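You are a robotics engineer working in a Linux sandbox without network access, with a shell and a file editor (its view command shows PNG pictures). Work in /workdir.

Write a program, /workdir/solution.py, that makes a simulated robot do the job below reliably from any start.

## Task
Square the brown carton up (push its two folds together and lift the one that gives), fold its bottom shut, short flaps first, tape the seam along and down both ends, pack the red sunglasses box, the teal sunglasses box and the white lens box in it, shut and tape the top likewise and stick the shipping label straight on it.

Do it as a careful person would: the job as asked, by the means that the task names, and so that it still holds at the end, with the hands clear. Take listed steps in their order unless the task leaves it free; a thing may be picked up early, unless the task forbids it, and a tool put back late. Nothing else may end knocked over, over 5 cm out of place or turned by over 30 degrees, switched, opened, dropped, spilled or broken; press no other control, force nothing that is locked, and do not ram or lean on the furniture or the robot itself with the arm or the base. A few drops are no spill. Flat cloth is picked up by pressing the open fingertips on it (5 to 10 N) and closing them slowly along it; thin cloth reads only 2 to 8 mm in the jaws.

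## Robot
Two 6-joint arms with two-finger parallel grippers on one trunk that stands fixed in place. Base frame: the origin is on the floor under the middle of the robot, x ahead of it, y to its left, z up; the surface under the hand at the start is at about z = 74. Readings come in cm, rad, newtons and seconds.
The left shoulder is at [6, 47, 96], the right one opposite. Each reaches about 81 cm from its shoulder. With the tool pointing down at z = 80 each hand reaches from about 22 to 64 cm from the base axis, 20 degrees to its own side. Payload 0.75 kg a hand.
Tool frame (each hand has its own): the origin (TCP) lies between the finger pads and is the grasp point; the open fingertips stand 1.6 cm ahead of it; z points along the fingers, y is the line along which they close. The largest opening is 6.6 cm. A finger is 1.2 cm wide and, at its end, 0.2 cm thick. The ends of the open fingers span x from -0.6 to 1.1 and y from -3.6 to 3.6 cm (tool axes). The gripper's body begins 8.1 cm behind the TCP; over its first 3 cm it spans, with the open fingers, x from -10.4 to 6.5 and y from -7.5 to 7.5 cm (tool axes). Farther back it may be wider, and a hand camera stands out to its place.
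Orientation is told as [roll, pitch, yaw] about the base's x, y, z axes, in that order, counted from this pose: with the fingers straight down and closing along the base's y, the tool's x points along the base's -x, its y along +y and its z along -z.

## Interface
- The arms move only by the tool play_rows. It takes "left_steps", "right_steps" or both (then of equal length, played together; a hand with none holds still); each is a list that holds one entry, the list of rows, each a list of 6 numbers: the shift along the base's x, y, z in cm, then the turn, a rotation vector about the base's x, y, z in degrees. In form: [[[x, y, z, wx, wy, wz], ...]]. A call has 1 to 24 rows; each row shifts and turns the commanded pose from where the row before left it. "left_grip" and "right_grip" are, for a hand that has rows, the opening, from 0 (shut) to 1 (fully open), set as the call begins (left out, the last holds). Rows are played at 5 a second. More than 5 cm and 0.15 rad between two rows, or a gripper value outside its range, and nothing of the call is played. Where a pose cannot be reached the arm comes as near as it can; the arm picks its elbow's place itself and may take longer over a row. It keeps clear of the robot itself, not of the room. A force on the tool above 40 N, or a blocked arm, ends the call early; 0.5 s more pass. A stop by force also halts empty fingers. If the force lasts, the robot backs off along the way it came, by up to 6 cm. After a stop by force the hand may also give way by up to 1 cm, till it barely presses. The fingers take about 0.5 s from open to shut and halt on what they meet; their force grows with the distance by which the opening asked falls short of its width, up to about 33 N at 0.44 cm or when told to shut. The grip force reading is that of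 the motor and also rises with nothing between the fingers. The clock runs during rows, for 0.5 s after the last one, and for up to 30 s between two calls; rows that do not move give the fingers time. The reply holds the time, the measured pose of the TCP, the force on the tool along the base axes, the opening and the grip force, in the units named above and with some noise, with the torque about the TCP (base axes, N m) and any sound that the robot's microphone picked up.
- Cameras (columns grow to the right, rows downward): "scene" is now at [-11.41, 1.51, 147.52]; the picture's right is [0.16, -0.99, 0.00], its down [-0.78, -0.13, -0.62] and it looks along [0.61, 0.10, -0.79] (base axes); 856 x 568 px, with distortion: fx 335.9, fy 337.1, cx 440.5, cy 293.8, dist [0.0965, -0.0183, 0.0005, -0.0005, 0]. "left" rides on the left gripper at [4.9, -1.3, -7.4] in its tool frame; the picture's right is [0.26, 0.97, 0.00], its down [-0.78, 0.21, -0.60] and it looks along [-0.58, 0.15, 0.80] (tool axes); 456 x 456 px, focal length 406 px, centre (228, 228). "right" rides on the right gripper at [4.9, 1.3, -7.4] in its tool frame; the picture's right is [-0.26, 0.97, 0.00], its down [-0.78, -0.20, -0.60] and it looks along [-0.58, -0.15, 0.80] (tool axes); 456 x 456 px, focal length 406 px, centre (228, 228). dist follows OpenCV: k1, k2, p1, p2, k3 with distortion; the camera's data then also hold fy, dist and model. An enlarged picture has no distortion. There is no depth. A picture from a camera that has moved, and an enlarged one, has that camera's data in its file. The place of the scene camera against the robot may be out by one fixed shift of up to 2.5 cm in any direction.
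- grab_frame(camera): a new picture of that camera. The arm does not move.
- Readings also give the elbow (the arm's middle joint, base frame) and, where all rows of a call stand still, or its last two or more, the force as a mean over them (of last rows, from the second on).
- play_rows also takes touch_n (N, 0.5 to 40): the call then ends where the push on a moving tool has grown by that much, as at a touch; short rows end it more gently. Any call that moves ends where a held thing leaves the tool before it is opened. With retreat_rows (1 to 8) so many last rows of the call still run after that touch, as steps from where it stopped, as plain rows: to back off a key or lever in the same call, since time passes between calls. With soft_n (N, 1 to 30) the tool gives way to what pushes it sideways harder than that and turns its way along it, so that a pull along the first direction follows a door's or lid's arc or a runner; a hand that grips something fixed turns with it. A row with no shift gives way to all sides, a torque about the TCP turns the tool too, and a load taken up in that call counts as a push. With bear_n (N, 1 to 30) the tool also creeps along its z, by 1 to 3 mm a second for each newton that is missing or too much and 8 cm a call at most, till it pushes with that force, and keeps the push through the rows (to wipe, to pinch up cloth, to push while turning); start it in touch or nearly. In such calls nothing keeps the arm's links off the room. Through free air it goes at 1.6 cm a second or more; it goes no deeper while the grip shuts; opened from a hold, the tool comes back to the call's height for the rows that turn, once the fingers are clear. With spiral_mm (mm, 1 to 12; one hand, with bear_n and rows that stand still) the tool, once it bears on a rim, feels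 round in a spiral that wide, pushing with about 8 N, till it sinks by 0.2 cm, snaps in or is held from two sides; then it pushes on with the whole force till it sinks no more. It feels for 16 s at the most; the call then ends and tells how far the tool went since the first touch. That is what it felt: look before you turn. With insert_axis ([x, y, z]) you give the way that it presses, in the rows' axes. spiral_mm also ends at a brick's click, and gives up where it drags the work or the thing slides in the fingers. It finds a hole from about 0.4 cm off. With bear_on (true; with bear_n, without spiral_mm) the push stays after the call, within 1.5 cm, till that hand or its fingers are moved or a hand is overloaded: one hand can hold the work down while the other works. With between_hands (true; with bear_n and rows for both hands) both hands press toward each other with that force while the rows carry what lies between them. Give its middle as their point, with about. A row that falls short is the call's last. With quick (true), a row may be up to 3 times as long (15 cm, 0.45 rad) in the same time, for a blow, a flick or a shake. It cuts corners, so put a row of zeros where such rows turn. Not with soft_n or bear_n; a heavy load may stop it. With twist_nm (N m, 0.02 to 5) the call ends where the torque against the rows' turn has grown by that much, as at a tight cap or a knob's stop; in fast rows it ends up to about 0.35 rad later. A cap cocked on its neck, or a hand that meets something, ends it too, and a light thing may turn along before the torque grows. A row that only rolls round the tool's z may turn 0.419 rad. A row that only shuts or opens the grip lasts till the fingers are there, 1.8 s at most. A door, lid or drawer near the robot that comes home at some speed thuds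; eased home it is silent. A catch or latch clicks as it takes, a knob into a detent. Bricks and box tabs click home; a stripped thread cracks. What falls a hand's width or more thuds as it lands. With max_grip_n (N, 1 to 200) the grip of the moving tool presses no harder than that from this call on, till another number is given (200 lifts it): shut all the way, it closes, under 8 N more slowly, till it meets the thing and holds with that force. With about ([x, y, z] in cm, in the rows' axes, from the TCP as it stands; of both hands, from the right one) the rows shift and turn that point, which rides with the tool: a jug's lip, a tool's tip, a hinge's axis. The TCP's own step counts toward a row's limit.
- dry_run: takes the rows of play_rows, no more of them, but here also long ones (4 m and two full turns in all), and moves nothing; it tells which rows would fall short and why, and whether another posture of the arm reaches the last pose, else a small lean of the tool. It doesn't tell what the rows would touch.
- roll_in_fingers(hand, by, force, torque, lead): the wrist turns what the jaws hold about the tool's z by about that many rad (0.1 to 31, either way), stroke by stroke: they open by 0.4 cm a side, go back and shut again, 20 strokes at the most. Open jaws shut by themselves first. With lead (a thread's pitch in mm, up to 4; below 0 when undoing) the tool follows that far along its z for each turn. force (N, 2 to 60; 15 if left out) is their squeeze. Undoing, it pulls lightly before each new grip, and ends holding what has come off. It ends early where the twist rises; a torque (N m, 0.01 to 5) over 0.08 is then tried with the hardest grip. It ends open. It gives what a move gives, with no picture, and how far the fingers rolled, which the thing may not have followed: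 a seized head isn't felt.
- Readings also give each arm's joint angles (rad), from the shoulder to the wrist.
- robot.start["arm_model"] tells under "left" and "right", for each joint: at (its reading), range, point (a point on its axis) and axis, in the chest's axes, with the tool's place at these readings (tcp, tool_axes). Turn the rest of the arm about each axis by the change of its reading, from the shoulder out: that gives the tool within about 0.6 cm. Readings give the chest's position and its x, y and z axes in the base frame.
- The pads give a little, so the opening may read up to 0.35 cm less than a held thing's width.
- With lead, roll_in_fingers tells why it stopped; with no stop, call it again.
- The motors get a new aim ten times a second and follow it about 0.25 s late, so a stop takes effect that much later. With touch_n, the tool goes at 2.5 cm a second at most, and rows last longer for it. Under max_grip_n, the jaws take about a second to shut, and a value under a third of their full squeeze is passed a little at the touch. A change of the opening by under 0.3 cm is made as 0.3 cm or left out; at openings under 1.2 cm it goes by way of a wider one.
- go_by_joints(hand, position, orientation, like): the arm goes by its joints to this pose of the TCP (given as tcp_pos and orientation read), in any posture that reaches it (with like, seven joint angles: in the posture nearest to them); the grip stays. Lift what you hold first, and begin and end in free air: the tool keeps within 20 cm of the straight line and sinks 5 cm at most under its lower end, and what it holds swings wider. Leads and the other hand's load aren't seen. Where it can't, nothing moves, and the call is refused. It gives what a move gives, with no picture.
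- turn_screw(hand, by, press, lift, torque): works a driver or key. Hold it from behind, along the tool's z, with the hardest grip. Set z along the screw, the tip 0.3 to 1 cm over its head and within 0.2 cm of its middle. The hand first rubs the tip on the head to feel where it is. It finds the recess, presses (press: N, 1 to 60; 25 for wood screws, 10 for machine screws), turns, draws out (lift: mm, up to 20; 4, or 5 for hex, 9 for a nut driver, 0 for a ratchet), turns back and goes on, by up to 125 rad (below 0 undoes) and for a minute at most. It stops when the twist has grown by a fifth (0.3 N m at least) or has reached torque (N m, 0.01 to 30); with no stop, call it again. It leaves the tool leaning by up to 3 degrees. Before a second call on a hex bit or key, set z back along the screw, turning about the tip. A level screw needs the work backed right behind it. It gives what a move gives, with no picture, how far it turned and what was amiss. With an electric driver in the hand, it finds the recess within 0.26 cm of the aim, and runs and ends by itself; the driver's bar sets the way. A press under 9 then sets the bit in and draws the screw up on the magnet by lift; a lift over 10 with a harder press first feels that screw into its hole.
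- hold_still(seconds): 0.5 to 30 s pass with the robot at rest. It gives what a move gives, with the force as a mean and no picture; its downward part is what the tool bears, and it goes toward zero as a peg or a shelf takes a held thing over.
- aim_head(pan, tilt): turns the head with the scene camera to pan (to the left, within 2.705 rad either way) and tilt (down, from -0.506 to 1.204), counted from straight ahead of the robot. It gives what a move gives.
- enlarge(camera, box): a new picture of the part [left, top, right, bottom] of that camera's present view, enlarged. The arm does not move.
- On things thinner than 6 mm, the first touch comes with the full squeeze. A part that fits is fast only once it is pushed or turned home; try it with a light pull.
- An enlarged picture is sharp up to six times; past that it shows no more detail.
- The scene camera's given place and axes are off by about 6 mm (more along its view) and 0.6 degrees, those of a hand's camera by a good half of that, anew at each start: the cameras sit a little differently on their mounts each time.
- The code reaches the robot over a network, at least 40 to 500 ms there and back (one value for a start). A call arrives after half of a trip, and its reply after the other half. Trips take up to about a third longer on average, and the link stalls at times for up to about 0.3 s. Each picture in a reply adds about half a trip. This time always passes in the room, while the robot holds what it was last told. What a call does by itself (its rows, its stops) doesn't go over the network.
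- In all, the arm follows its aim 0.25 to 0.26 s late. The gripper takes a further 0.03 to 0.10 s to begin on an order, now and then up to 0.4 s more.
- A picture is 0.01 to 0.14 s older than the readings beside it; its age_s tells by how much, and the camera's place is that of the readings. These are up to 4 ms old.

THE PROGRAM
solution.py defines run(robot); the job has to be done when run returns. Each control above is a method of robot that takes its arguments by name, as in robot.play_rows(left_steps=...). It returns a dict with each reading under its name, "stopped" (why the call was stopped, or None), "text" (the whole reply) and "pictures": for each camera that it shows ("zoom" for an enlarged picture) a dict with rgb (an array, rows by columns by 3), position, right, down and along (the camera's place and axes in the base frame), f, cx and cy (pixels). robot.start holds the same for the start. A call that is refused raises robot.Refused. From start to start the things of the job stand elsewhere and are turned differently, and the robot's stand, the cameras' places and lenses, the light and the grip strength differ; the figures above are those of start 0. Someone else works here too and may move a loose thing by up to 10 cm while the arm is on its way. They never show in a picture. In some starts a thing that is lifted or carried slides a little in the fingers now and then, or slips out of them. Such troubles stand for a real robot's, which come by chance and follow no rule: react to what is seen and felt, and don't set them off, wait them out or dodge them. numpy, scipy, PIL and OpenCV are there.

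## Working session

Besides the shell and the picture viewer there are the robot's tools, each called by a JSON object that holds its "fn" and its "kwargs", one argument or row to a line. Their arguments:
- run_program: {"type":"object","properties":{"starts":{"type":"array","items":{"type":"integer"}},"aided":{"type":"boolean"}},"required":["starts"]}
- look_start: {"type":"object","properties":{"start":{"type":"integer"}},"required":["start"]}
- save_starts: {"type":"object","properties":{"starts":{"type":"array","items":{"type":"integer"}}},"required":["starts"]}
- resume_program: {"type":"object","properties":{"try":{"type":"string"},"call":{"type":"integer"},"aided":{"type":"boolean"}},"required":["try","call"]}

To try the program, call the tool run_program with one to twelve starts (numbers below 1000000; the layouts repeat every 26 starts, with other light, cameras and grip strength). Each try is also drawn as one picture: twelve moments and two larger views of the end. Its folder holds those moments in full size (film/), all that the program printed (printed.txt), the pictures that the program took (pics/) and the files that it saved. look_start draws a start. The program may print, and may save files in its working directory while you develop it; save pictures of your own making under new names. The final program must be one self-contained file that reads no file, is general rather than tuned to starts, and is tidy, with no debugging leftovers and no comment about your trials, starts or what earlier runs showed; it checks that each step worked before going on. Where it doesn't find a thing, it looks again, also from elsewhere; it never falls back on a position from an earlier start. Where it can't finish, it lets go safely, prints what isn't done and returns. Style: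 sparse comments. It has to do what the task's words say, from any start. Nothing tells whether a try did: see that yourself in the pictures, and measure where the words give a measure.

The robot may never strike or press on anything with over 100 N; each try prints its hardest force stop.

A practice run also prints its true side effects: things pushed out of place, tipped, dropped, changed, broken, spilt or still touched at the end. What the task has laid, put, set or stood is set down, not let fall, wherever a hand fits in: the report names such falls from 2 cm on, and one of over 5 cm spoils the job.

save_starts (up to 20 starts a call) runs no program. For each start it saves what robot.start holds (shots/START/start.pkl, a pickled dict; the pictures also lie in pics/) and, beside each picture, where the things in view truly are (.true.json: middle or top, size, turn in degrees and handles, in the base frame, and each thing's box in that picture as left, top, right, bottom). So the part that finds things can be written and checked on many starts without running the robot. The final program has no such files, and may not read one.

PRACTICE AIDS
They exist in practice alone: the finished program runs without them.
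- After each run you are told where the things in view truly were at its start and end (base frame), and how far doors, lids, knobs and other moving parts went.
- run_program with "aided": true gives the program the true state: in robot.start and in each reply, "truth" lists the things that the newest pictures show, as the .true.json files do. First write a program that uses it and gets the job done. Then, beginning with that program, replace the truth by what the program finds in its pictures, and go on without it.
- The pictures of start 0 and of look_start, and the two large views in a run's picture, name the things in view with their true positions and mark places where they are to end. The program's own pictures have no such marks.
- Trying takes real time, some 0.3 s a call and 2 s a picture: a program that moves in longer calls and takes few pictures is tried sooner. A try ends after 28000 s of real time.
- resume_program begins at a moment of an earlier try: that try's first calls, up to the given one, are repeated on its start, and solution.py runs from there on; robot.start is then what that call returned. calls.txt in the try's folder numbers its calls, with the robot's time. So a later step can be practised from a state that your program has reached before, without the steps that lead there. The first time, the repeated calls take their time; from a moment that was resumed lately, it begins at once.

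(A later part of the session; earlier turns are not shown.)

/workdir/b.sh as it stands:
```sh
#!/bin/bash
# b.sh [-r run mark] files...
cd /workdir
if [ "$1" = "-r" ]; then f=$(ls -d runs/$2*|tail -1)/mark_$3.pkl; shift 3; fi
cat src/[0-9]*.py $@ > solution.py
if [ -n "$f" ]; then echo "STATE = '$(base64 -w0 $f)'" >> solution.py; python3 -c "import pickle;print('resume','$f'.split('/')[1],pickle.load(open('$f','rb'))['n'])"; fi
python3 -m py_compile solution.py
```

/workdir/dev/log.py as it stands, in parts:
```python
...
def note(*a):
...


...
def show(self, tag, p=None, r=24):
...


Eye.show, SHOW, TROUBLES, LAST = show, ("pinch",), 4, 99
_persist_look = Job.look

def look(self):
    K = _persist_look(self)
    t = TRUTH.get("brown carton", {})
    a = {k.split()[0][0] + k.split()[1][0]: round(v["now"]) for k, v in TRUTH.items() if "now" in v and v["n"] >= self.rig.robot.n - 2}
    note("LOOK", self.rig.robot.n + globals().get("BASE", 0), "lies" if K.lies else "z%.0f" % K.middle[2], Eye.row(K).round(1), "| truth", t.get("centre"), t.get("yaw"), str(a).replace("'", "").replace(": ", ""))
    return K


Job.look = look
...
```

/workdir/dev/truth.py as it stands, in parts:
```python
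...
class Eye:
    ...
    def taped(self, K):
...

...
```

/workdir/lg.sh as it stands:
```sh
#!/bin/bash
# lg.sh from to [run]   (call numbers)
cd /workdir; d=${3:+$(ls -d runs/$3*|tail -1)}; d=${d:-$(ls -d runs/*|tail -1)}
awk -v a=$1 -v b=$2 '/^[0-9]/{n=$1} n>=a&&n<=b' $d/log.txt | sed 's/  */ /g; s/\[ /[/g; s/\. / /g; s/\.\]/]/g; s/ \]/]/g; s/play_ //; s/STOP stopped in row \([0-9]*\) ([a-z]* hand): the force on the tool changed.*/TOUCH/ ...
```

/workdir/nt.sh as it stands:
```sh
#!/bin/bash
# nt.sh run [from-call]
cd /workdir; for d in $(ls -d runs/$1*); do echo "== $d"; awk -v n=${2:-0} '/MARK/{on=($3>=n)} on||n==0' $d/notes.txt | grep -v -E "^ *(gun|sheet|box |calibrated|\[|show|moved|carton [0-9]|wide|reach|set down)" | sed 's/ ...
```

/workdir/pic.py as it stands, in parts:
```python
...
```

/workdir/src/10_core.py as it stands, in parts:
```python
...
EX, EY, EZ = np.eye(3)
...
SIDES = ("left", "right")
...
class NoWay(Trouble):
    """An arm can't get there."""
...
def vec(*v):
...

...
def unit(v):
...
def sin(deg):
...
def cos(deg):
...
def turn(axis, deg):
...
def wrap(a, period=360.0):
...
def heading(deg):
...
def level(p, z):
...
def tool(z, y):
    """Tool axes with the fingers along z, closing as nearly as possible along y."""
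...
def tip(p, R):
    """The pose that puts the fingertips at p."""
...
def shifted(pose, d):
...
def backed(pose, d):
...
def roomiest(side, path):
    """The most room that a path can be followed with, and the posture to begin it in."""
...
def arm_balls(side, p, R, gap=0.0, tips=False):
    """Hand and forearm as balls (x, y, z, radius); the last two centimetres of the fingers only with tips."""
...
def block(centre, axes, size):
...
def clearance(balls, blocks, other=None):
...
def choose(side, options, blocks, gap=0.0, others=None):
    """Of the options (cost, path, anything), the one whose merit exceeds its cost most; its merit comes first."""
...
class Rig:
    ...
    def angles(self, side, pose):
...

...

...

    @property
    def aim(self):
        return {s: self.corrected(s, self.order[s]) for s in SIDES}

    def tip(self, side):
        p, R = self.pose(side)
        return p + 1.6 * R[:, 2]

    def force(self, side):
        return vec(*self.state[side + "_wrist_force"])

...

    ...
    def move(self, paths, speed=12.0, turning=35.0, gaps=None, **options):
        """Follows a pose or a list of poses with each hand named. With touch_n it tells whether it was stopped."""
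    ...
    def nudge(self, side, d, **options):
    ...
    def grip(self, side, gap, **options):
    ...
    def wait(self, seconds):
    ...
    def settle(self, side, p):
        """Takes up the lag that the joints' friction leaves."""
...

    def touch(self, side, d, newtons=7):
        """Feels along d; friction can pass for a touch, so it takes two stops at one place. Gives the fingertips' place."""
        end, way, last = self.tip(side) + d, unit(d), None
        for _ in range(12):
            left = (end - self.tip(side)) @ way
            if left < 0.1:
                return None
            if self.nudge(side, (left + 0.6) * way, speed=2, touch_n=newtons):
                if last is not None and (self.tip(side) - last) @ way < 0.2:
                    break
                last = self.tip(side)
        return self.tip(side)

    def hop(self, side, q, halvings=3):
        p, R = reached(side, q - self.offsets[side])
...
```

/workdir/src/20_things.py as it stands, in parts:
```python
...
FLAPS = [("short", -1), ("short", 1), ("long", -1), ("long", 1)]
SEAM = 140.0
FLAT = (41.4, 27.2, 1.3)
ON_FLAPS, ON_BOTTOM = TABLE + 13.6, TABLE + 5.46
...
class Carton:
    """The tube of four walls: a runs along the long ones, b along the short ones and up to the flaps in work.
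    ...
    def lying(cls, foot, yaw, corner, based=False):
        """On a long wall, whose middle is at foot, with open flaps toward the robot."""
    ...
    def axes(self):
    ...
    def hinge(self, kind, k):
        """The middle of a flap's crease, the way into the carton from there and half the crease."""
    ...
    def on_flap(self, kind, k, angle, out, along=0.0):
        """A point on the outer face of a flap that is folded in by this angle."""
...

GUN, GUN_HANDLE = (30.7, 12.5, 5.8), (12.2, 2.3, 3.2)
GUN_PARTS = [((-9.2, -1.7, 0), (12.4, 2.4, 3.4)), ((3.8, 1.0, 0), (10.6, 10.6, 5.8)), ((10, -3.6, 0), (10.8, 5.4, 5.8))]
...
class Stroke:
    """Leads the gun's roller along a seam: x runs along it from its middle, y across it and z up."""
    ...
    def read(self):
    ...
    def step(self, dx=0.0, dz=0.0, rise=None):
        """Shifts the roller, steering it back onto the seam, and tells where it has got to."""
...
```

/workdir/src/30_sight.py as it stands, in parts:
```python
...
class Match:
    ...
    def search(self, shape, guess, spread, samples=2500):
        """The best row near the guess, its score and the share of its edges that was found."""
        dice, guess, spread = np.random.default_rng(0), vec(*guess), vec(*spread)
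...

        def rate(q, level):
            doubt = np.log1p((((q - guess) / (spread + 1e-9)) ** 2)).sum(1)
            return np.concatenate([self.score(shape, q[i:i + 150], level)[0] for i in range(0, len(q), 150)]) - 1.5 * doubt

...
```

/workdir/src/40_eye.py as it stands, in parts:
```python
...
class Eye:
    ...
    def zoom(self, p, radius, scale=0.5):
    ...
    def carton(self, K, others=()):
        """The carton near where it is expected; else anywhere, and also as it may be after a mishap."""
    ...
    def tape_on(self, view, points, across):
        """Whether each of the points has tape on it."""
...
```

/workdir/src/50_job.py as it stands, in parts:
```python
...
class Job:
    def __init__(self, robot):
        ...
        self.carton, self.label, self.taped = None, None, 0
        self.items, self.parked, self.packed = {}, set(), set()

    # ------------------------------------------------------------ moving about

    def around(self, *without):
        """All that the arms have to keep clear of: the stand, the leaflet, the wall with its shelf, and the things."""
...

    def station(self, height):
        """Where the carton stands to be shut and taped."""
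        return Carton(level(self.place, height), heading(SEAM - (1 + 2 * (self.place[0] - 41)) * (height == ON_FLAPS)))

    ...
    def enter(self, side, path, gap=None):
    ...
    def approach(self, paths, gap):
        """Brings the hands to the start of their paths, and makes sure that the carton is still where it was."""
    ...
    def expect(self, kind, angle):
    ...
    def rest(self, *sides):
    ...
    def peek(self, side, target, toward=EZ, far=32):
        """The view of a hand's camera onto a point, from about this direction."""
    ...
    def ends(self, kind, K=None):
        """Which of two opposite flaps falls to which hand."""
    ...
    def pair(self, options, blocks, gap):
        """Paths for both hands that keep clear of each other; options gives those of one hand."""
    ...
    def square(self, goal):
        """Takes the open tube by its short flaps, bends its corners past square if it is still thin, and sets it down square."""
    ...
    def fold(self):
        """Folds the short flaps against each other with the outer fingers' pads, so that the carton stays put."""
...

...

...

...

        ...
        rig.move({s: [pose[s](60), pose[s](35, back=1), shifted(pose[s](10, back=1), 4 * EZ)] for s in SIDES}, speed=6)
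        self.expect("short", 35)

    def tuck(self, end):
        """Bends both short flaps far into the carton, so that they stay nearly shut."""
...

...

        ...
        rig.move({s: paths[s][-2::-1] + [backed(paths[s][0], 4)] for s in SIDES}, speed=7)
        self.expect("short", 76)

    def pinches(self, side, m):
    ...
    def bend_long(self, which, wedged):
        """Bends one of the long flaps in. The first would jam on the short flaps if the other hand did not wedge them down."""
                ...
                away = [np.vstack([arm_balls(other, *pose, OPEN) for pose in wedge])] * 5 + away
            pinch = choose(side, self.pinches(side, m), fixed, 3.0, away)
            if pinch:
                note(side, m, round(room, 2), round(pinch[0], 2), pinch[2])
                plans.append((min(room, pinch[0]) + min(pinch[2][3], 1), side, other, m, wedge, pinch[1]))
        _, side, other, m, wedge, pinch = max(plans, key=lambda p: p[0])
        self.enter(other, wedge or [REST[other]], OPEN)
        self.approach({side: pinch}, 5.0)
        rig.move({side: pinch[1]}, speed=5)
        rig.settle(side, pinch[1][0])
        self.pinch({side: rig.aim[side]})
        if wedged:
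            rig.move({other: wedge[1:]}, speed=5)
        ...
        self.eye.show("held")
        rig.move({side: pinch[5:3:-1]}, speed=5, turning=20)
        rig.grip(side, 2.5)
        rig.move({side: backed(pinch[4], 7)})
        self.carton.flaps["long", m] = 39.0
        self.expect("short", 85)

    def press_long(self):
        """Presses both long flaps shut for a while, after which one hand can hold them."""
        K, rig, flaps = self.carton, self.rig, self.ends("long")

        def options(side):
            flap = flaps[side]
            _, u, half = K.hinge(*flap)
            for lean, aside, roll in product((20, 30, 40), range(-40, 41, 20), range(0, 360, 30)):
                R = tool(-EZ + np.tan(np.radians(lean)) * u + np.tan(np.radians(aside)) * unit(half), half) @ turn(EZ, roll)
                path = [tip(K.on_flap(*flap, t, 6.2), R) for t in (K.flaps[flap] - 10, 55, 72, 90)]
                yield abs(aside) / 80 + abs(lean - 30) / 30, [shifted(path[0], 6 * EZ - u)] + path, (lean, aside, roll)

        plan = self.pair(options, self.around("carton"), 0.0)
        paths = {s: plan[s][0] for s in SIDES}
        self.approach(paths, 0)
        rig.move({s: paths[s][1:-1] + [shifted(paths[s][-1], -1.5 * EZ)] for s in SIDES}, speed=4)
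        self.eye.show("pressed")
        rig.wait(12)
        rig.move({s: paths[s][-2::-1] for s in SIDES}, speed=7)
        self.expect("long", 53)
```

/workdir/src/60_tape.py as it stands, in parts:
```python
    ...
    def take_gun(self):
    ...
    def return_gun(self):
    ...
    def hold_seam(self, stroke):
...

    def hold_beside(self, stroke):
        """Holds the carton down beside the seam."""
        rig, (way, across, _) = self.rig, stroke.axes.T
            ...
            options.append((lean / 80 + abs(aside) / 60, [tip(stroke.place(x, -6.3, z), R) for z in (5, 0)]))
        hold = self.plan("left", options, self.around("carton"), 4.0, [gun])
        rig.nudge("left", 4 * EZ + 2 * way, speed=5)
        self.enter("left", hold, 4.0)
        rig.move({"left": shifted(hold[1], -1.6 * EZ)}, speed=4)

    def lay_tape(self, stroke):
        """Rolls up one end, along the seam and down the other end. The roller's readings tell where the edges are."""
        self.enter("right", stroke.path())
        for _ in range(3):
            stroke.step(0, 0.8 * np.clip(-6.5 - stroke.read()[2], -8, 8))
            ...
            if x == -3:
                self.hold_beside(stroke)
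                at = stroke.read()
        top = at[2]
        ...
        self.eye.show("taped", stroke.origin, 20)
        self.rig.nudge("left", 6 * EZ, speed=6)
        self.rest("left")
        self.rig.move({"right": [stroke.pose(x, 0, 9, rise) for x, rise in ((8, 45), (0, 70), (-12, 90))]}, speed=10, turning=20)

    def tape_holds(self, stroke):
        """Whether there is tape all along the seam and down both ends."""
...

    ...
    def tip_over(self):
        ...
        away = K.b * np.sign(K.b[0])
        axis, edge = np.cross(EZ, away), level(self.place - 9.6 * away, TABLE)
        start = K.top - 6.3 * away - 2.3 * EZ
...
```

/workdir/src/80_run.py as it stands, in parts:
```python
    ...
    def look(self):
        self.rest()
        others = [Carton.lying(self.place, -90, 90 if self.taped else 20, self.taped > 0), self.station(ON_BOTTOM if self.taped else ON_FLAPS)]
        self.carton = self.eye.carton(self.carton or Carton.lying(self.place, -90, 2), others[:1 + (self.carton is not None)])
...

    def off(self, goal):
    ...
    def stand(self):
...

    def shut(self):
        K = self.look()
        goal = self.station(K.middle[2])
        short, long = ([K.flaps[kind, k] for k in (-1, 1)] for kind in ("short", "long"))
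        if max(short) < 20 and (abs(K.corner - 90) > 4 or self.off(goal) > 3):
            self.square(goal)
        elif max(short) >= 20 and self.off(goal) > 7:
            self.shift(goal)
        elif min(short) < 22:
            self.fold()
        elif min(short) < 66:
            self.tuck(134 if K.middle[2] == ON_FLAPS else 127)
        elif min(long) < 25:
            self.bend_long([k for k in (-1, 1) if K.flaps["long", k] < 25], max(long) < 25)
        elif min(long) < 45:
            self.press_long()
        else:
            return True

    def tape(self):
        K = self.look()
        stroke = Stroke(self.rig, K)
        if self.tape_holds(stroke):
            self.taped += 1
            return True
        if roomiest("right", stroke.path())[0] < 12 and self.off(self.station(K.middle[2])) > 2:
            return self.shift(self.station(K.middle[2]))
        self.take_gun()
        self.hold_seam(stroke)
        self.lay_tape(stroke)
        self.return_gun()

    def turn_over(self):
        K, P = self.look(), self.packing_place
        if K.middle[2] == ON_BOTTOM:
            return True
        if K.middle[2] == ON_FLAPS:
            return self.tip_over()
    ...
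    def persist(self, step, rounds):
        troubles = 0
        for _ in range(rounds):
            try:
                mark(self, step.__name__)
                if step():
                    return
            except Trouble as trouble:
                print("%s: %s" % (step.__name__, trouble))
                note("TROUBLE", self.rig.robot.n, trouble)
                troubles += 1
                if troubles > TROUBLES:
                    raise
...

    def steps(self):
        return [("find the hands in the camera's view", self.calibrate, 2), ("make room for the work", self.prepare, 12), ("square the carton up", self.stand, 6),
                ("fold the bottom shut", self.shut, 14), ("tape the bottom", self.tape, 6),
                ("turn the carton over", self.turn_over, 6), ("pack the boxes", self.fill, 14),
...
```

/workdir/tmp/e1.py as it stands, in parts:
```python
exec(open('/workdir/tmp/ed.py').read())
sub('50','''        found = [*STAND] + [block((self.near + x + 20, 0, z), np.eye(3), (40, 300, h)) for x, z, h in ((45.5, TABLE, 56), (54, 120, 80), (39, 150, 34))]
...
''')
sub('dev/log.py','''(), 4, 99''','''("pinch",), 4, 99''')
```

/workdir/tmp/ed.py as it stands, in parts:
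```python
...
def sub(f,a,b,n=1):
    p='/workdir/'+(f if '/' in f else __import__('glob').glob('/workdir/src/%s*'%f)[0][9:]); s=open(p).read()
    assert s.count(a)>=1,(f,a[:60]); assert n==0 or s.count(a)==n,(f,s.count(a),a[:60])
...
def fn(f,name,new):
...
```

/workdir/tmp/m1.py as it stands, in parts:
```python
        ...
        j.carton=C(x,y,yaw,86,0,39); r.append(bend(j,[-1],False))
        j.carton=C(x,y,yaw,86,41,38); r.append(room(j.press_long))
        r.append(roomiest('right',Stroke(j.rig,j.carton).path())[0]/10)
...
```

```bash
cd /workdir && cat src/70_label.py && cat > tmp/e2.py <<'E'
exec(open('/workdir/tmp/ed.py').read())
fn('10','touch','''
    def touch(self, side, d, newtons=7):
        """Feels along d. Friction can pass for a touch, so a firmer push has to stop at the same place. Gives the fingertips' place."""
        end, way, last = self.tip(side) + d, unit(d), None
        for _ in range(12):
            left = (end - self.tip(side)) @ way
            if left < 0.1:
                return None
            if self.nudge(side, (left + 0.6 + (last is not None)) * way, speed=2, touch_n=newtons + 5 * (last is not None)):
                if last is not None and (self.tip(side) - last) @ way < 0.2:
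                    break
                last = self.tip(side)
        return self.tip(side)
''')
sub('30','''            doubt = np.log1p((((q - guess) / (spread + 1e-9)) ** 2)).sum(1)
''','''            doubt = np.log1p((((q - guess) / (spread + 1e-9)) ** 2)).sum(1) + np.maximum(q - guess - 12, 0)[:, 4:].sum(1)
''')
sub('30','''        """The best row near the guess, its score and the share of its edges that was found."""''','''        """The best row near the guess, its score and the share of its edges that was found. Flaps don't shut by themselves."""''')
sub('50','''        self.expect("short", 35)''','''        self.expect("short", 48)''')
sub('50','''    @property
    def place(self):
        return vec(np.clip(self.near + 15.5, 41, 44), -13.5, 0)

    def station(self, height):
        """Where the carton stands to be shut and taped."""
        return Carton(level(self.place, height), heading(SEAM - (1 + 2 * (self.place[0] - 41)) * (height == ON_FLAPS)))

''','')
sub('20','''SEAM = 140.0
''','''PLACE, SEAM = vec(41, -14.3, 0), 140.0
''')
sub('20','''GUN, GUN_HANDLE =''','''def station(height):
    """Where the carton stands to be shut and taped."""
    return Carton(level(PLACE, height), heading(SEAM))


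GUN, GUN_HANDLE =''')
import glob
for f in ('50','60','70','80'):
    p=glob.glob('/workdir/src/%s*'%f)[0]; s=open(p).read(); open(p,'w').write(s.replace('self.station(','station(').replace('self.place)','PLACE)').replace('self.place,','PLACE,').replace('self.place -','PLACE -'))
fn('50','pinches','''
    def pinches(self, side, m, stages):
        """Ways to pinch a long flap near the end that falls to this hand, and to lead it through the stages: cartons and flap angles."""
        K = self.carton
        k = self.ends("short")[side][1]
        for aside, along, q in product(range(20, 71, 10), (7, 9), (1, -1)):
            path, room = [], 1.5
            for C, t in stages:
                u = C.hinge("long", m)[1]
                normal = cos(t) * u - sin(t) * EZ
                z = -cos(aside) * (sin(t) * u + cos(t) * EZ) - sin(aside) * k * C.a
                path.append((C.on_flap("long", m, t, 6.6, k * (along + sin(aside))) + 0.18 * normal, tool(z, q * normal)))
                blocks = [C.flap("long", -m, K.flaps["long", -m]), block(C.middle, C.axes, (24, 17, 9))]
                room = min(room, clearance(arm_balls(side, *path[-1], 1.0), blocks))
            if room > 0:
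                yield abs(aside - 45) / 50 - room, [backed(path[0], 7)] + path + [backed(path[-1], 7)], (aside, along, q, round(room, 1))

    def take_flap(self, side, path):
        self.approach({side: path}, 5.0)
        self.rig.move({side: path[1]}, speed=5)
        self.rig.settle(side, path[1][0])
        self.pinch({side: self.rig.aim[side]})

    def shift(self, goal):
        """Drags the carton to the goal by the long flap that is nearer to the robot."""
        K, rig = self.carton, self.rig
        m, yaw = -np.sign(K.b[0]).astype(int), wrap(goal.yaw - K.yaw, 180)
        stages = [(Carton(K.middle + t * (goal.middle - K.middle), heading(K.yaw + t * yaw), flaps=K.flaps), K.flaps["long", m]) for t in (0, 0.5, 1)]
        plans = [(choose(side, self.pinches(side, m, stages), self.around("carton"), 3.0), side) for side in SIDES]
        (room, path, _), side = max((p for p in plans if p[0]), key=lambda p: p[0][0], default=((-1, 0, 0), 0))
        if room < 0:
            raise NoWay("no hand can draw the carton to its place")
        self.take_flap(side, path)
        rig.move({side: [shifted(pose, rig.aim[side][0] - path[1][0] + 0.4 * EZ) for pose in path[2:4]]}, speed=4, turning=12)
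        rig.settle(side, path[3][0])
        rig.grip(side, 2.5)
        rig.move({side: path[4]})
        self.carton = stages[-1][0]
''')
sub('50','''            pinch = choose(side, self.pinches(side, m), fixed, 3.0, away)
''','''            angles = np.maximum((0, 14, 28, 40, 56, 72, 56, 40), self.carton.flaps["long", m])
            pinch = choose(side, self.pinches(side, m, [(self.carton, t) for t in angles]), fixed, 3.0, away)
''')
sub('50','''        self.approach({side: pinch}, 5.0)
        rig.move({side: pinch[1]}, speed=5)
        rig.settle(side, pinch[1][0])
        self.pinch({side: rig.aim[side]})
''','''        self.take_flap(side, pinch)
''')
sub('50','''        _, side, other, m, wedge, pinch = max(plans, key=lambda p: p[0])
''','''        if not plans or max(p[0] for p in plans) < 0:
            raise NoWay("no hand can take a long flap")
        _, side, other, m, wedge, pinch = max(plans, key=lambda p: p[0])
''')
sub('50','''        rig.move({side: pinch[5:3:-1]}, speed=5, turning=20)
        rig.grip(side, 2.5)
        rig.move({side: backed(pinch[4], 7)})
''','''        rig.move({side: pinch[7:9]}, speed=5, turning=20)
        rig.grip(side, 2.5)
        rig.move({side: pinch[9]})
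''')
fn('50','press_long','''
    def press_long(self):
        """Presses both long flaps shut for a while, after which one hand can hold them."""
        K, rig, flaps = self.carton, self.rig, self.ends("long")
        near = -np.sign(K.a[0]) * K.a * np.clip(K.hinge(*flaps["left"])[0][0] - 43, 0, 4)

        def options(side):
            flap = flaps[side]
            _, u, half = K.hinge(*flap)
            for lean, aside, roll in product((10, 20, 30, 40), range(-40, 41, 20), range(0, 360, 30)):
                R = tool(-EZ + np.tan(np.radians(lean)) * u + np.tan(np.radians(aside)) * unit(half), half) @ turn(EZ, roll)
                path = [tip(K.on_flap(*flap, t, 6.2) + near, R) for t in (min(30, K.flaps[flap]), 55, 72, 90)]
                yield abs(aside) / 80 + abs(lean - 30) / 30, [shifted(path[0], 6 * EZ - u)] + path, (lean, aside, roll)

        plan = self.pair(options, self.around("carton"), 0.0)
        paths = {s: plan[s][0] for s in SIDES}
        self.approach(paths, 0)
        rig.move({s: paths[s][1:-1] + [shifted(paths[s][-1], -1.5 * EZ)] for s in SIDES}, speed=4)
        self.eye.show("pressed")
        rig.wait(12)
        rig.move({s: paths[s][-2::-1] for s in SIDES}, speed=7)
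        K.flaps.update({flap: 53.0 for flap in flaps.values()})
        self.done.append("press")
''')
sub('50','''        self.expect("short", 76)''','''        self.expect("short", 76)
        self.done.append("tuck")''')
sub('50','''        self.items, self.parked, self.packed = {}, set(), set()
''','''        self.items, self.parked, self.packed = {}, set(), set()
        self.done, self.cramped, self.seen = [], False, []
''')
fn('60','shift','')
sub('60','''    def hold_beside(self, stroke):
        """Holds the carton down beside the seam."""''','''    def beside(self, stroke):
        """The left hand's way to hold the carton down beside the seam."""''')
sub('60','''        hold = self.plan("left", options, self.around("carton"), 4.0, [gun])
        rig.nudge("left", 4 * EZ + 2 * way, speed=5)
        self.enter("left", hold, 4.0)
        rig.move({"left": shifted(hold[1], -1.6 * EZ)}, speed=4)
''','''        return self.plan("left", options, self.around("carton"), 4.0, [gun])
''')
sub('60','''        self.enter("right", stroke.path())
''','''        rig, beside = self.rig, self.beside(stroke)
        self.hold_seam(stroke)
        self.enter("right", stroke.path())
''')
sub('60','''                self.hold_beside(stroke)
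''','''                rig.nudge("left", 4 * EZ + 2 * stroke.axes[:, 0], speed=5)
                self.enter("left", beside, 4.0)
                rig.move({"left": shifted(beside[1], -1.6 * EZ)}, speed=4)
''')
sub('60','''        self.rig.nudge("left", 6 * EZ, speed=6)''','''        rig.nudge("left", 6 * EZ, speed=6)''')
sub('60','''        self.rig.move({"right": [stroke''','''        rig.move({"right": [stroke''')
fn('60','tape_holds','''
    def tape_seen(self, stroke):
        """Where there is tape: along the seam, and down the ends."""
        way, across, _ = stroke.axes.T
        view, end = self.eye.zoom(stroke.origin, 20), Carton.LONG + Carton.BOARD
        found = self.eye.tape_on(view, [stroke.place(x, 0, 0) for x in range(-11, 12, 2)] + [stroke.place(end, 0, -z) for z in (1, 3)], across)
        if found.all():
            view = self.peek("right", stroke.place(-end, 0, -2), unit(EZ - way), 24)
            found = np.r_[found, self.eye.tape_on(view, [stroke.place(-end, 0, -z) for z in (1, 3)], across)]
        note("tape", found.astype(int))
        return found
''')
fn('80','look','''
    def look(self):
        self.rest()
        mishaps = [Carton.lying(PLACE, -90, 90 if self.taped else 20, self.taped > 0), station(ON_BOTTOM if self.taped else ON_FLAPS)]
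        self.carton = self.eye.carton(self.carton or Carton.lying(PLACE, -90, 2), self.seen + mishaps[:1 + len(self.seen)])
        self.seen = [self.carton]
        return self.carton
''')
fn('80','shut','''
    def shut(self):
        K = self.look()
        goal, cramped, self.cramped = station(K.middle[2]), self.cramped, False
        short, long = ([K.flaps[kind, k] for k in (-1, 1)] for kind in ("short", "long"))
        if K.lies:
            self.turn_over() if self.taped else self.stand()
        elif max(short) < 20 and (abs(K.corner - 90) > 4 or self.off(goal) > 3.5 - 2 * cramped):
            self.square(goal)
        elif self.off(goal) > 7 - 5 * cramped:
            self.shift(goal)
        elif min(short) < 22:
            self.fold()
        elif min(short) < 66 and max(long) < 25 and self.done.count("tuck") < 2:
            self.tuck(134 if K.middle[2] == ON_FLAPS else 127)
        elif min(long) < 25 and "press" not in self.done:
            self.bend_long([k for k in (-1, 1) if K.flaps["long", k] < 25], max(long) < 25)
        elif self.done.count("press") < 1 + (min(long) < 42):
            self.press_long()
        else:
            return True
''')
fn('80','tape','''
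    def tape(self):
        K = self.look()
        stroke, goal, cramped, self.cramped = Stroke(self.rig, K), station(K.middle[2]), self.cramped, False
        found = self.tape_seen(stroke)
        if found.all():
            self.taped += 1
            return True
        if found[:12].sum() < 4:
            if self.off(goal) > 2 and (cramped or roomiest("right", stroke.path())[0] < 10):
                return self.shift(goal)
            if self.done[-1:] == ["tape"]:
                return self.press_long()
        self.take_gun()
        self.done.append("tape")
        self.lay_tape(stroke)
        self.return_gun()
''')
sub('80','''        troubles = 0
''','''        troubles, self.done = 0, []
''')
sub('80','''                troubles += 1
''','''                troubles, self.cramped = troubles + 1, isinstance(trouble, NoWay)
''')
sub('80','self.tape, 6)','self.tape, 12)',2)
sub('80','''        troubles, self.done = 0, []
''','''        troubles = 0
''')
sub('80','''                if step():
                    return
''','''                if step():
                    return self.done.clear()
''')
sub('dev/log.py','''("pinch",), 4, 99''','''(), 2, 99''')
E
python3 tmp/e2.py && grep -n "self.place\|self.station" src/*.py; cat > tmp/m2.py <<'E'
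exec(open('/workdir/tmp/m1.py').read().split("for x in")[0])
for x,y,yaw in ((42.7,-10.4,-55),(41,-14,-47),(41,-17,-47),(38,-11,-43),(44,-14,-47),(41,-14,-39),(44,-19,-55),(37,-16,-23),(42,-7,-96)):
    j=job(26,40); j.carton=C(x,y,yaw,86,41,38); r=room(j.press_long)
    try: j.shift(station(H))
    except Planned: s='ok'
    except NoWay: s='no'
    print(x,y,yaw,r,s)
E
python3 tmp/m2.py b; ./b.sh dev/log.py
```

```text
    # ------------------------------------------------------------ the label

    def label_place(self, k):
        """On one of the long top flaps, along the seam."""
        K = self.carton
        goal = Item(K.top, K.yaw + 180 * (cos(K.yaw - SEAM) > 0), LABEL)
        goal.centre = K.top + 4.0 * k * goal.axes[:, 1]
        return goal

    def pressing(self, goal, others=None):
        options = []
        for lean, aside, q in product((10, 20, 30, 40), range(-30, 31, 15), (1, -1)):
            R = tool(-cos(lean) * EZ - sin(lean) * goal.axes[:, 0] + sin(aside) * goal.axes[:, 1], q * goal.axes[:, 1])
            options.append((abs(lean - 20) / 60 + abs(aside) / 20, [tip(goal.at(x, 0, z), R) for x, z in ((4, 7), (2.5, 0), (-4.5, 0))]))
        return self.plan("right", options, self.around("carton"), 4.0, others)

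    def take_label(self, label, goal):
        """Pinches the label's free end and draws it off the feeder. Gives the hand's turn against the label."""
        rig, way = self.rig, label.axes[:, 0]
        grip = level(label.at(-4.6, 0, 0), LABEL_HEIGHT)
        options = []
        for aside, q, dip in product((0, -15, 15, -30, 30), (1, -1), (18, 25)):
            hold = tool(heading(aside), q * EZ)
            R = label.axes @ turn(EY, dip) @ hold
            path = [tip(grip - back * way + up * EZ, R) for back, up in ((5, 8), (4, 0), (0, 0), (4, 3), (8, 10))]
            path += [tip(goal.at(-4.4, 0, z), goal.axes @ turn(EY, 30) @ hold) for z in (14, 0)]
            options.append((abs(aside) / 30 + dip / 50, path, hold, (aside, q, dip)))
        path, hold, _ = self.plan("left", options, self.around("carton"), 3.0)
        self.enter("left", path, 3.5)
        rig.move({"left": path[1]}, speed=6)
        rig.settle("left", path[1][0])
        rig.nudge("left", 4 * way, speed=4)
        rig.grip("left", 0, max_grip_n=200)
        self.eye.show("pinched", grip, 9)
        rig.move({"left": path[3:5]}, speed=3)
        return hold

    def lay_label(self, goal, hold):
        """Lets the label's far end down first, and holds that while the finger comes off the glue."""
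        rig, way = self.rig, goal.axes[:, 0]

        def held(droop):
            return tip(goal.at(5.6 - 10 * cos(droop), 0, 10 * sin(droop)), goal.axes @ turn(EY, 30) @ hold)

        press = self.pressing(goal, [arm_balls("left", *held(8), 3.0)] * 2 + [arm_balls("left", *REST["left"])])
        self.approach({"left": [shifted(held(45), 6 * EZ), held(5)]}, None)
        rig.move({"left": shifted(held(45), 2.5 * EZ)}, speed=4)
        rig.settle("left", held(45)[0] + 2.5 * EZ)
        lag = level(rig.aim["left"][0] - held(45)[0], 0)
        rig.move({"left": [shifted(held(t), lag) for t in (45, 32, 20, 10)]}, speed=2.5)
        self.enter("right", press, 4.0)
        rig.move({"right": shifted(press[1], 2 * EZ)}, speed=5)
        rig.touch("right", -4 * EZ)
        rig.nudge("right", -1.6 * EZ, speed=3)
        self.eye.show("pressed", goal.centre, 10)
        rig.grip("left", 1.5)
        rig.nudge("left", -4.5 * way, speed=2)
        self.eye.show("left", goal.centre, 10)
        rig.nudge("left", -3 * way + 6 * EZ, speed=6)
        rig.nudge("right", 7 * EZ, speed=6)

    def rub_label(self, label):
        rig, press = self.rig, self.pressing(label)
        self.approach({"right": press}, 4.0)
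        rig.move({"right": tip(label.at(4.5, 0, 2), press[1][1])}, speed=6)
        rig.touch("right", -4 * EZ)
        depth = rig.tip("right")[2] - label.centre[2] - 1.5
        rig.move({"right": [tip(label.at(x, 0, depth + z), press[1][1]) for x in np.linspace(4.5, -4.5, 5) for z in (3.5, 0, 0, 3.5)]}, speed=4)
        rig.nudge("right", 5 * EZ)
src/20_things.py:143:        return self.place(x, y, z) + A @ (GUN_GRIP - ROLLER), A @ GUN_HELD
42.7 -10.4 -55 2.0 ok
41 -14 -47 2.0 ok
41 -17 -47 1.31 ok
38 -11 -43 2.0 ok
44 -14 -47 1.48 ok
41 -14 -39 2.0 ok
44 -19 -55 -2.98 ok
37 -16 -23 2.0 ok
42 -7 -96 2.0 ok
```

```bash
cd /workdir && ./b.sh -r 082_start3 436 dev/log.py
```

```text
resume 082_start3 436
```

{"fn": "resume_program", "kwargs": {
  "try": "082_start3",
  "call": 436,
  "aided": true
}}

```text
start 3: the program ran to its end; ended at 2105 s after 633 calls; force stops 0; side effects: parcel back bottom is still touched; parcel gun is still touched; picture: runs/083_start3/film.png
truly, at the start (base frame, cm): brown carton middle [36.1, -19.7, 74.2], turned -96.0 degrees; red sunglasses box middle [41.6, 1.4, 76.1], turned -11.0 degrees; brown carton inside top [31.7, -19.2, 82.8], turned -96.0 degrees; teal sunglasses box middle [32.8, 22.2, 76.1], turned 84.0 degrees; white lens box middle [60.5, -5.2, 76.0], turned 81.0 degrees; shipping label middle [50.1, 18.3, 81.5], turned -101.0 degrees; brown carton left wall middle [36.5, -16.2, 74.9], turned to 2.0 degrees (shut 90.0, open 0.0); brown carton left top flap middle [45.4, -17.2, 74.9], turned to 0.0 degrees (shut 90.0, open 0.0); brown carton left bottom flap middle [27.6, -15.2, 74.9], turned to 0.0 degrees (shut 90.0, open 0.0); brown carton front top flap middle [45.4, -20.7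, 74.2], turned to 0.0 degrees (shut 90.0, open 0.0); brown carton front bottom flap middle [26.8, -18.6, 74.2], turned to 0.0 degrees (shut 90.0, open 0.0); brown carton back wall middle [34.2, -36.6, 75.2], turned to 178.0 degrees (shut 90.0, open 0.0); brown carton back top flap middle [43.6, -37.6, 75.2], turned to 0.0 degrees (shut 90.0, open 0.0); brown carton back bottom flap middle [24.9, -35.5, 75.2], turned to 0.0 degrees (shut 90.0, open 0.0); label feeder middle [52.7, 17.8, 77.7], turned -101.0 degrees; carton leaflet middle [76.3, -23.7, 87.3], turned -88.0 degrees
truly, at the end (base frame, cm): brown carton middle [39.8, -15.1, 87.6], turned -12.0 degrees; red sunglasses box middle [50.4, 31.3, 76.1], turned 2.0 degrees; brown carton inside top [41.7, -6.6, 92.1], turned -12.0 degrees; teal sunglasses box middle [30.2, 31.2, 76.1], turned 2.0 degrees; white lens box middle [27.0, 19.6, 76.0], turned 112.0 degrees; shipping label middle [50.1, 18.3, 81.5], turned -101.0 degrees; brown carton back bottom flap middle [43.2, -2.5, 92.7], turned to 90.2 degrees (shut 90.0, open 0.0); brown carton left bottom flap middle [34.3, -5.1, 92.3], turned to 90.0 degrees (shut 90.0, open 0.0); brown carton back wall middle [44.1, 1.8, 87.6], turned to 91.9 degrees (shut 90.0, open 0.0); red tape gun middle [48.3, -11.8, 103.9], turned -109.0 degrees; brown carton front bottom flap middle [40.8, -10.9, 92.7], turned to 89.9 degrees (shut 90.0, open 0.0); brown carton left wall middle [30.1, -4.0, 87.6], turned to 88.1 degrees (shut 90.0, open 0.0); brown carton right bottom flap middle [49.7, -8.2, 92.3], turned to 90.0 degrees (shut 90.0, open 0.0); brown carton back top flap middle [44.1, 1.9, 78.3], turned to -2.2 degrees (shut 90.0, open 0.0); brown carton right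 wall middle [53.9, -9.3, 87.6], turned to 88.1 degrees (shut 90.0, open 0.0); brown carton left top flap middle [30.1, -4.0, 78.7], turned to 0.3 degrees (shut 90.0, open 0.0)
truly, parts that move: brown carton left wall turns from 90 (shut) to 0 (open) degrees: 2 at the start, 2 to 128.9 on the way, 88.1 at the end; brown carton left top flap turns from 90 (shut) to 0 (open) degrees: 0 at the start, -1.2 to 0.3 on the way, 0.3 at the end; brown carton left bottom flap turns from 90 (shut) to 0 (open) degrees: 0 at the start, -12.9 to 126.1 on the way, 90 at the end; brown carton front top flap turns from 90 (shut) to 0 (open) degrees: 0 at the start, -3.6 to 4.4 on the way, -0.4 at the end; brown carton front bottom flap turns from 90 (shut) to 0 (open) degrees: 0 at the start, -1.5 to 90.3 on the way, 89.9 at the end; brown carton back wall turns from 90 (shut) to 0 (open) degrees: 178 at the start, 51.1 to 178 on the way, 91.9 at the end; brown carton back top flap turns from 90 (shut) to 0 (open) degrees: 0 at the start, -6.8 to 5.4 on the way, -2.2 at the end; brown carton back bottom flap turns from 90 (shut) to 0 (open) degrees: 0 at the start, -12.3 to 90.3 on the way, 90.2 at the end
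tape: the roller finds no wall
tape: the roller has left the top
tape: the roller has left the top
FAILED tape the bottom the roller has left the top
cpu 36
```

```bash
cd /workdir && ./nt.sh 083
```

```text
== runs/083_start3
@437 LOOK 443 z88 [37.8 -10.6 -42.7 90 84.9 86.5 47.9 36.3] | truth [32.1, -16.8, 87.6] -42.0 {fb42, rb87}
 pair 2.0 [(30, 40, 0), (30, -20, 0)]
@455 LOOK 461 z88 [38.1 -10.3 -43.7 88.9 85 89.5 54.4 53.9] | truth [32.4, -16.5, 87.6] -42.0 {lb88, lw89, fb53, bb53, bw91, rb88, ft0, rt1}
@461 LOOK 464 z88 [38.1 -10.3 -43.8 89.6 84.7 86.9 55.6 53.4] | truth [32.4, -16.5, 87.6] -42.0 {fb53, rb88}
 tape [0 0 0 0 0 0 0 0 0 0 0 0 0 0]
 plan right 1.29 
 gap gun 2.18
 plan left 2.0 
 plan left 2.0 
 wall [-12.17 0 -7.76] [-10.18 -1.01 -4.81 100]
 climbed [-12.18 -0.11 -1.91] [-10.68 -1.14 1.12 100]
 climbed [-11.45 -0.21 2.32] [-10.68 -0.83 4.61 100]
 along [-9.11 -0.68 2.13] [-9.72 -0.04 2.2 86] [3.8 2.8 8.4]
 along [-9.28 -0.21 2.08] [-9.88 0.3 2.13 86] [3.8 3.2 10.6]
 along [-9.79 0 2] [-10.66 0.4 2.08 86] [2.6 1.8 6.1]
 along [-9.86 -0.01 2.01] [-9.87 0.4 2 86] [5.4 1 9.1]
 along [-6.24 0.01 2.16] [-6.01 0.41 1.96 84] [4 1.2 9.9]
 along [-3.32 0.02 2.17] [-2.77 0.41 2.06 82] [1.9 0.4 9.1]
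 along [-0.45 0.3 2.18] [0.21 0.31 1.92 75] [-0.4 -2.6 3.8]
 along [2.75 0.22 2.08] [3.66 0.16 1.71 66] [-0.3 -3.2 3.6]
 along [5.86 0.2 1.51] [6.91 0.05 1.35 55] [0.4 -3.8 1.3]
 along [8.71 0.03 0.76] [9.55 -0.05 0.52 44] [1.7 -4.6 1.2]
 along [9.91 -0.12 0.19] [10.84 -0.07 -0.44 35] [1.7 -4.9 2.6]
 edge [15.77 0.23 -2.14] [15.64 0 -0.44 33]
 wall [12.83 0.09 -5.55] [11.32 -0.61 -2.44 33]
 climbed [12.81 0.04 -7.05] [11.28 -0.65 -4.58 33]
 climbed [12.19 -0.06 -2.84] [10.72 -0.56 1.3 33]
 climbed [12.1 -0.11 1.89] [10.72 -0.35 5.24 33]
@569 LOOK 574 z88 [38.3 -10.5 -43.5 88.6 81.3 42.3 21.2 69.3] | truth [32.5, -16.7, 87.6] -42.0 {fb90, rb90, rw89}
 tape [1 1 1 1 1 1 1 1 1 1 1 1 1 0]
 plan right 2.0 
 gap gun 2.21
 plan left 2.0 
 plan left 2.0 
 wall [-12.34 -0.03 -7.91] [-10.56 -1.21 -5 100]
 climbed [-12.11 -0.05 -1.71] [-10.61 -1.18 1.63 100]
 climbed [-11.01 -0.23 3.02] [-10.61 -0.83 5.54 100]
 along [-9.45 -0.64 2.19] [-9.21 -0.13 2.17 86] [3.5 2 9.1]
 along [-9.37 -0.15 2.22] [-9.19 0.2 2.19 86] [3.8 1.1 9.7]
 along [-9.54 0.04 2.2] [-10.06 0.27 2.22 86] [0.4 1.3 2.7]
 along [-9.63 0.04 2.19] [-9.52 0.25 2.2 86] [4.2 1.5 9.7]
 along [-6.58 -0.09 2.22] [-5.89 0.23 2.15 84] [3.2 1 9.6]
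 along [-3.1 -0.02 2.24] [-2.31 0.27 2.13 82] [3.2 0.6 10.2]
 along [-0.54 0.22 2.22] [0.34 0.17 1.97 75] [-0.8 -3.5 4.2]
 along [2.64 0.23 1.96] [3.88 0.06 1.75 66] [0.4 -4.1 4]
 along [6.21 0.2 1.2] [7.25 -0.06 1.23 55] [0.7 -4.4 1.7]
 along [8.3 0 0.38] [9.53 -0.15 0.21 44] [1 -4.7 1.3]
 along [10.17 0.06 -0.57] [11.24 -0.16 -0.82 35] [1.4 -5.5 2.1]
 edge [16.07 0.21 -2.44] [16.04 -0.28 -0.82 33]
 TROUBLE 224 the roller finds no wall
@678 LOOK 681 z88 [41 -9.5 -29 88.6 83.3 45.5 29.9 66.1] | truth [37.0, -17.0, 87.6] -28.0 {fb90}
 tape [1 1 1 1 1 1 1 1 1 1 1 1 1 0]
 plan right 2.0 
 gap gun 2.21
 plan left 1.96 
 plan left 2.0 
 wall [-12.17 0.19 -8.64] [-10.17 -1.41 -4.35 100]
 climbed [-12.16 -0.18 -1.71] [-10.67 -1.28 0.47 100]
 climbed [-11.42 -0.04 2.41] [-10.67 -0.94 4.54 100]
 along [-9.02 -0.89 1.92] [-9.72 -0.17 1.98 86] [4.7 2.9 11.2]
 along [-9.53 -0.37 1.76] [-9.97 0.28 1.92 86] [4.3 2.8 11.8]
 along [-9.95 -0.04 1.67] [-10.52 0.46 1.76 86] [1.7 2 8.3]
 along [-9.79 0.07 1.66] [-9.57 0.48 1.67 86] [5.3 1.5 13.3]
 along [-6.27 0.09 1.84] [-5.78 0.44 1.61 84] [3.9 0.3 13.8]
 along [-3.55 0.2 1.87] [-2.5 0.4 1.74 82] [2.9 1.2 12.8]
 along [-0.55 0.12 1.66] [0.69 0.28 1.58 75] [2.4 2.8 11.7]
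 along [3.08 0.19 1.06] [4.23 0.22 1.19 66] [2.1 1 4.8]
 along [5.74 0.1 0.63] [7.15 0.13 0.33 55] [0.4 -2.2 5.1]
 along [8.42 0.33 0.12] [9.91 0.08 -0.36 44] [2.1 -2.8 4.2]
 along [10.24 0.38 -0.84] [11.5 -0.09 -1.08 35] [0.7 -3.7 3]
 edge [15.48 0.36 -2.7] [15.7 -0.31 -1.08 33]
 wall [11.88 -0.22 -6.26] [10.49 -0.86 -3.08 33]
 climbed [11.26 0.04 -8.64] [9.77 -0.21 -7.11 33]
 climbed [9.52 0 -3.43] [8.27 -0.83 0.75 33]
 climbed [9.43 -0.02 0.44] [8.27 -0.58 4.74 33]
@792 LOOK 797 z88 [41.9 -9.7 -26.4 88.6 83.8 86.4 96.5 64.9] | truth [38.2, -17.3, 87.6] -25.0 {fb90}
 tape [1 1 1 1 1 1 1 1 1 1 1 1 1 0]
 plan right 2.0 
 gap gun 2.21
 plan left 1.96 
 plan left 1.95 
 wall [-13.3 0.11 -7.77] [-11.91 -1.3 -3.27 100]
 climbed [-12.25 0.68 -2.07] [-10.78 -2.27 3.73 100]
 climbed [-8.48 0.54 3.12] [-10.78 -6.95 12.92 100]
 along [-11.49 -5.8 1.36] [-11.5 -6.21 2.2 86] [-0.6 0.4 5.3]
 along [-10.67 -6.14 1.06] [-10.4 -5.71 1.36 86] [6.3 4.7 13.5]
 along [-10.71 -5.92 1.12] [-10.92 -5.21 1.06 86] [8 5.7 13.8]
 along [-9.08 -4.41 -2.13] [-9.22 -4.71 1.12 86] [6.3 4.8 3.3]
 along [-6.48 -3.26 -5.89] [-6.14 -4.21 -2.17 84] [5.6 2.6 -0.6]
 TROUBLE 422 the roller has left the top
@875 LOOK 879 z88 [42.3 -9.3 -26.4 88.6 79.1 48 95.8 64.9] | truth [38.5, -16.8, 87.6] -25.0 {fb90}
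 tape [1 1 1 1 1 1 1 1 1 1 1 1 1 0]
 plan right 2.0 
 gap gun 2.21
 plan left 1.96 
 plan left 2.0 
 wall [-12.05 0 -7.48] [-10.11 -1.39 -3.02 100]
 climbed [-12.03 -0.06 -1.73] [-10.53 -0.99 0.57 100]
 climbed [-8.71 1.31 2.57] [-10.53 -4.14 10.63 100]
 along [-9.99 -4.11 2.04] [-9.4 -3.77 2.04 86] [5.9 0.4 13.6]
 along [-9.18 -3.71 2.06] [-8.56 -3.27 2.04 86] [5.9 2.1 14.1]
 along [-9.17 -3.5 2.05] [-9.33 -2.77 2.06 86] [2.5 1.3 10.3]
 along [-9.16 -3 2.03] [-9.16 -2.27 2.05 86] [5.1 1.9 13.7]
 along [-6.97 -2.32 2.1] [-6 -1.77 1.98 84] [5.6 1.1 12.9]
 along [-2.8 -2.05 2.15] [-2.04 -1.27 2.01 82] [5.7 4.4 13]
 along [-0.95 -1.15 1.98] [0.56 -0.77 1.84 75] [4.3 1.7 12.6]
 along [2.81 -0.48 1.23] [4.51 -0.27 1.5 66] [2.3 2 9.6]
 along [6.56 -0.02 0.61] [7.7 -0.03 0.5 55] [0.4 -0.7 4.3]
 along [8.37 -0.09 -0.04] [9.64 -0.03 -0.38 44] [1.2 -1.5 5]
 along [9.89 0.24 -0.92] [11.26 0.02 -1.24 35] [0.5 -2.2 3.3]
 edge [16.16 0.26 -2.91] [16.06 -0.09 -1.24 33]
 wall [12.6 -0.33 -6.55] [11.07 -0.8 -3.24 33]
 climbed [12.21 -0.14 -8.35] [10.75 0.05 -6.86 33]
 climbed [10.6 -0 -3.98] [9.37 -0.71 0.4 33]
 climbed [10.54 -0.08 0.2] [9.37 -0.54 4.7 33]
@995 LOOK 1000 z88 [42.5 -9.8 -25 88.6 85 20 36.4 63.3] | truth [39.1, -17.4, 87.6] -24.0 {fb90}
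 tape [1 1 1 1 1 1 1 1 1 1 1 1 1 0]
 plan right 2.0 
 gap gun 2.21
 plan left 1.96 
 plan left 2.0 
 wall [-12.43 -0.54 -7.39] [-10.71 -2.18 -2.74 100]
 climbed [-9.92 0.38 -1.53] [-9.21 -3.44 5.18 100]
 climbed [-4.03 -0.14 3.8] [-9.21 -7.51 13.56 100]
 along [-11.16 -5.95 1.85] [-11.59 -6.76 1.86 86] [2.5 1.5 15.5]
 along [-10.07 -6.13 1.69] [-9.96 -6.26 1.85 86] [7.5 3.6 14.4]
 along [-10.09 -5.88 1.7] [-10.22 -5.76 1.69 86] [0.7 1.2 9.7]
 along [-9.44 -5.52 1.5] [-9.13 -5.26 1.7 86] [7.9 5.5 13.9]
 along [-6.03 -4.62 -0.52] [-5.69 -4.76 1.45 84] [7.6 4.5 6.4]
 along [-2.87 -3.35 -4.31] [-2.66 -4.26 -0.61 82] [6.6 2.6 -0.2]
 TROUBLE 633 the roller has left the top
```

```bash
cd /workdir && python3 pic.py 083 3 520 137 138 245 361 443 564; ./lg.sh 100 122 083
```

```text
31 31 [137, 138, 245, 361, 443, 564]
100 R d[-0.4 0.4 0] tip[18.1 11.4 103.5] F[0 3 -3] g2.3 
101 R d[-1 0.9 -2.1] tip[17.1 12.2 101.8] F[1 -7 -4] g2.3 
102 R d[1.2 -0.8 0] tip[18 11.6 99.5] F[-3 8 -4] g2.3 
103 R d[0.6 -0.3 -0] tip[18.6 11.3 99.4] F[-2 9 -4] g2.3 
104 R d[0.5 -0.3 -0] tip[19.1 11 99.5] F[-2 8 -4] g2.3 
105 R d[0.4 -0.4 -0] tip[19.6 10.6 99.5] F[-1 8 -4] g2.3 
106 R d[0.4 -0.4 -0] tip[19.6 10.3 99.6] F[-3 10 -4] g2.3 
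107 R d[0.5 -0.4 -0] tip[19.7 10.1 99.8] F[-3 11 -3] g2.3 
108 R d[0.5 -0.4 -0] tip[20.1 9.7 99.8] F[-4 10 -3] g2.3 
109 R d[0.5 -0.4 -0] tip[20.2 9.5 100] F[-5 11 -3] g2.3 
110 R d[0 0 -1] tip[20.2 9.5 99.6] F[-6 9 -2] g2.3 
111 R d[0 0 -0.7] tip[20.3 9.4 98.9] F[-5 9 -3] g2.3 
112 R d[0 -0 -0.5] tip[20.3 9.3 98.6] F[-5 9 -2] g2.3 
113 R d[0 0 1.5] tip[20.6 9.4 99.4] F[-2 0 -6] g2.4 
114 R d[0.1 -0.2 1.5] tip[20.7 9.4 100.2] F[-3 4 -8] g2.4 
115 R d[0.1 -0.1 1.5] tip[20.8 9.3 101.2] F[-3 4 -7] g2.4 
116 R d[0.2 -0.2 0.9] tip[20.9 9.2 102.2] F[-3 4 -7] g2.4 
117 R d[0 -0.1 0.5] tip[20.9 9.2 102.8] F[-3 5 -7] g2.4 
118 R d[-0 -0 1.5] tip[21 9.2 104.6] F[-3 1 -7] g2.5 
119 R d[-0 -0.1 1.5] tip[21 9.2 106.2] F[-2 1 -7] g2.5 
120 R d[-0 -0 0.5] tip[21.1 9.1 106.9] F[-2 1 -7] g2.5 
121 R d[-0.1 -0.1 0.5] tip[21.1 9.1 107.6] F[-2 1 -7] g2.5 
122 R d[0.1 -1 5.6] tip[21.8 7.5 115.4] F[1 -5 -6] g2.4 
```

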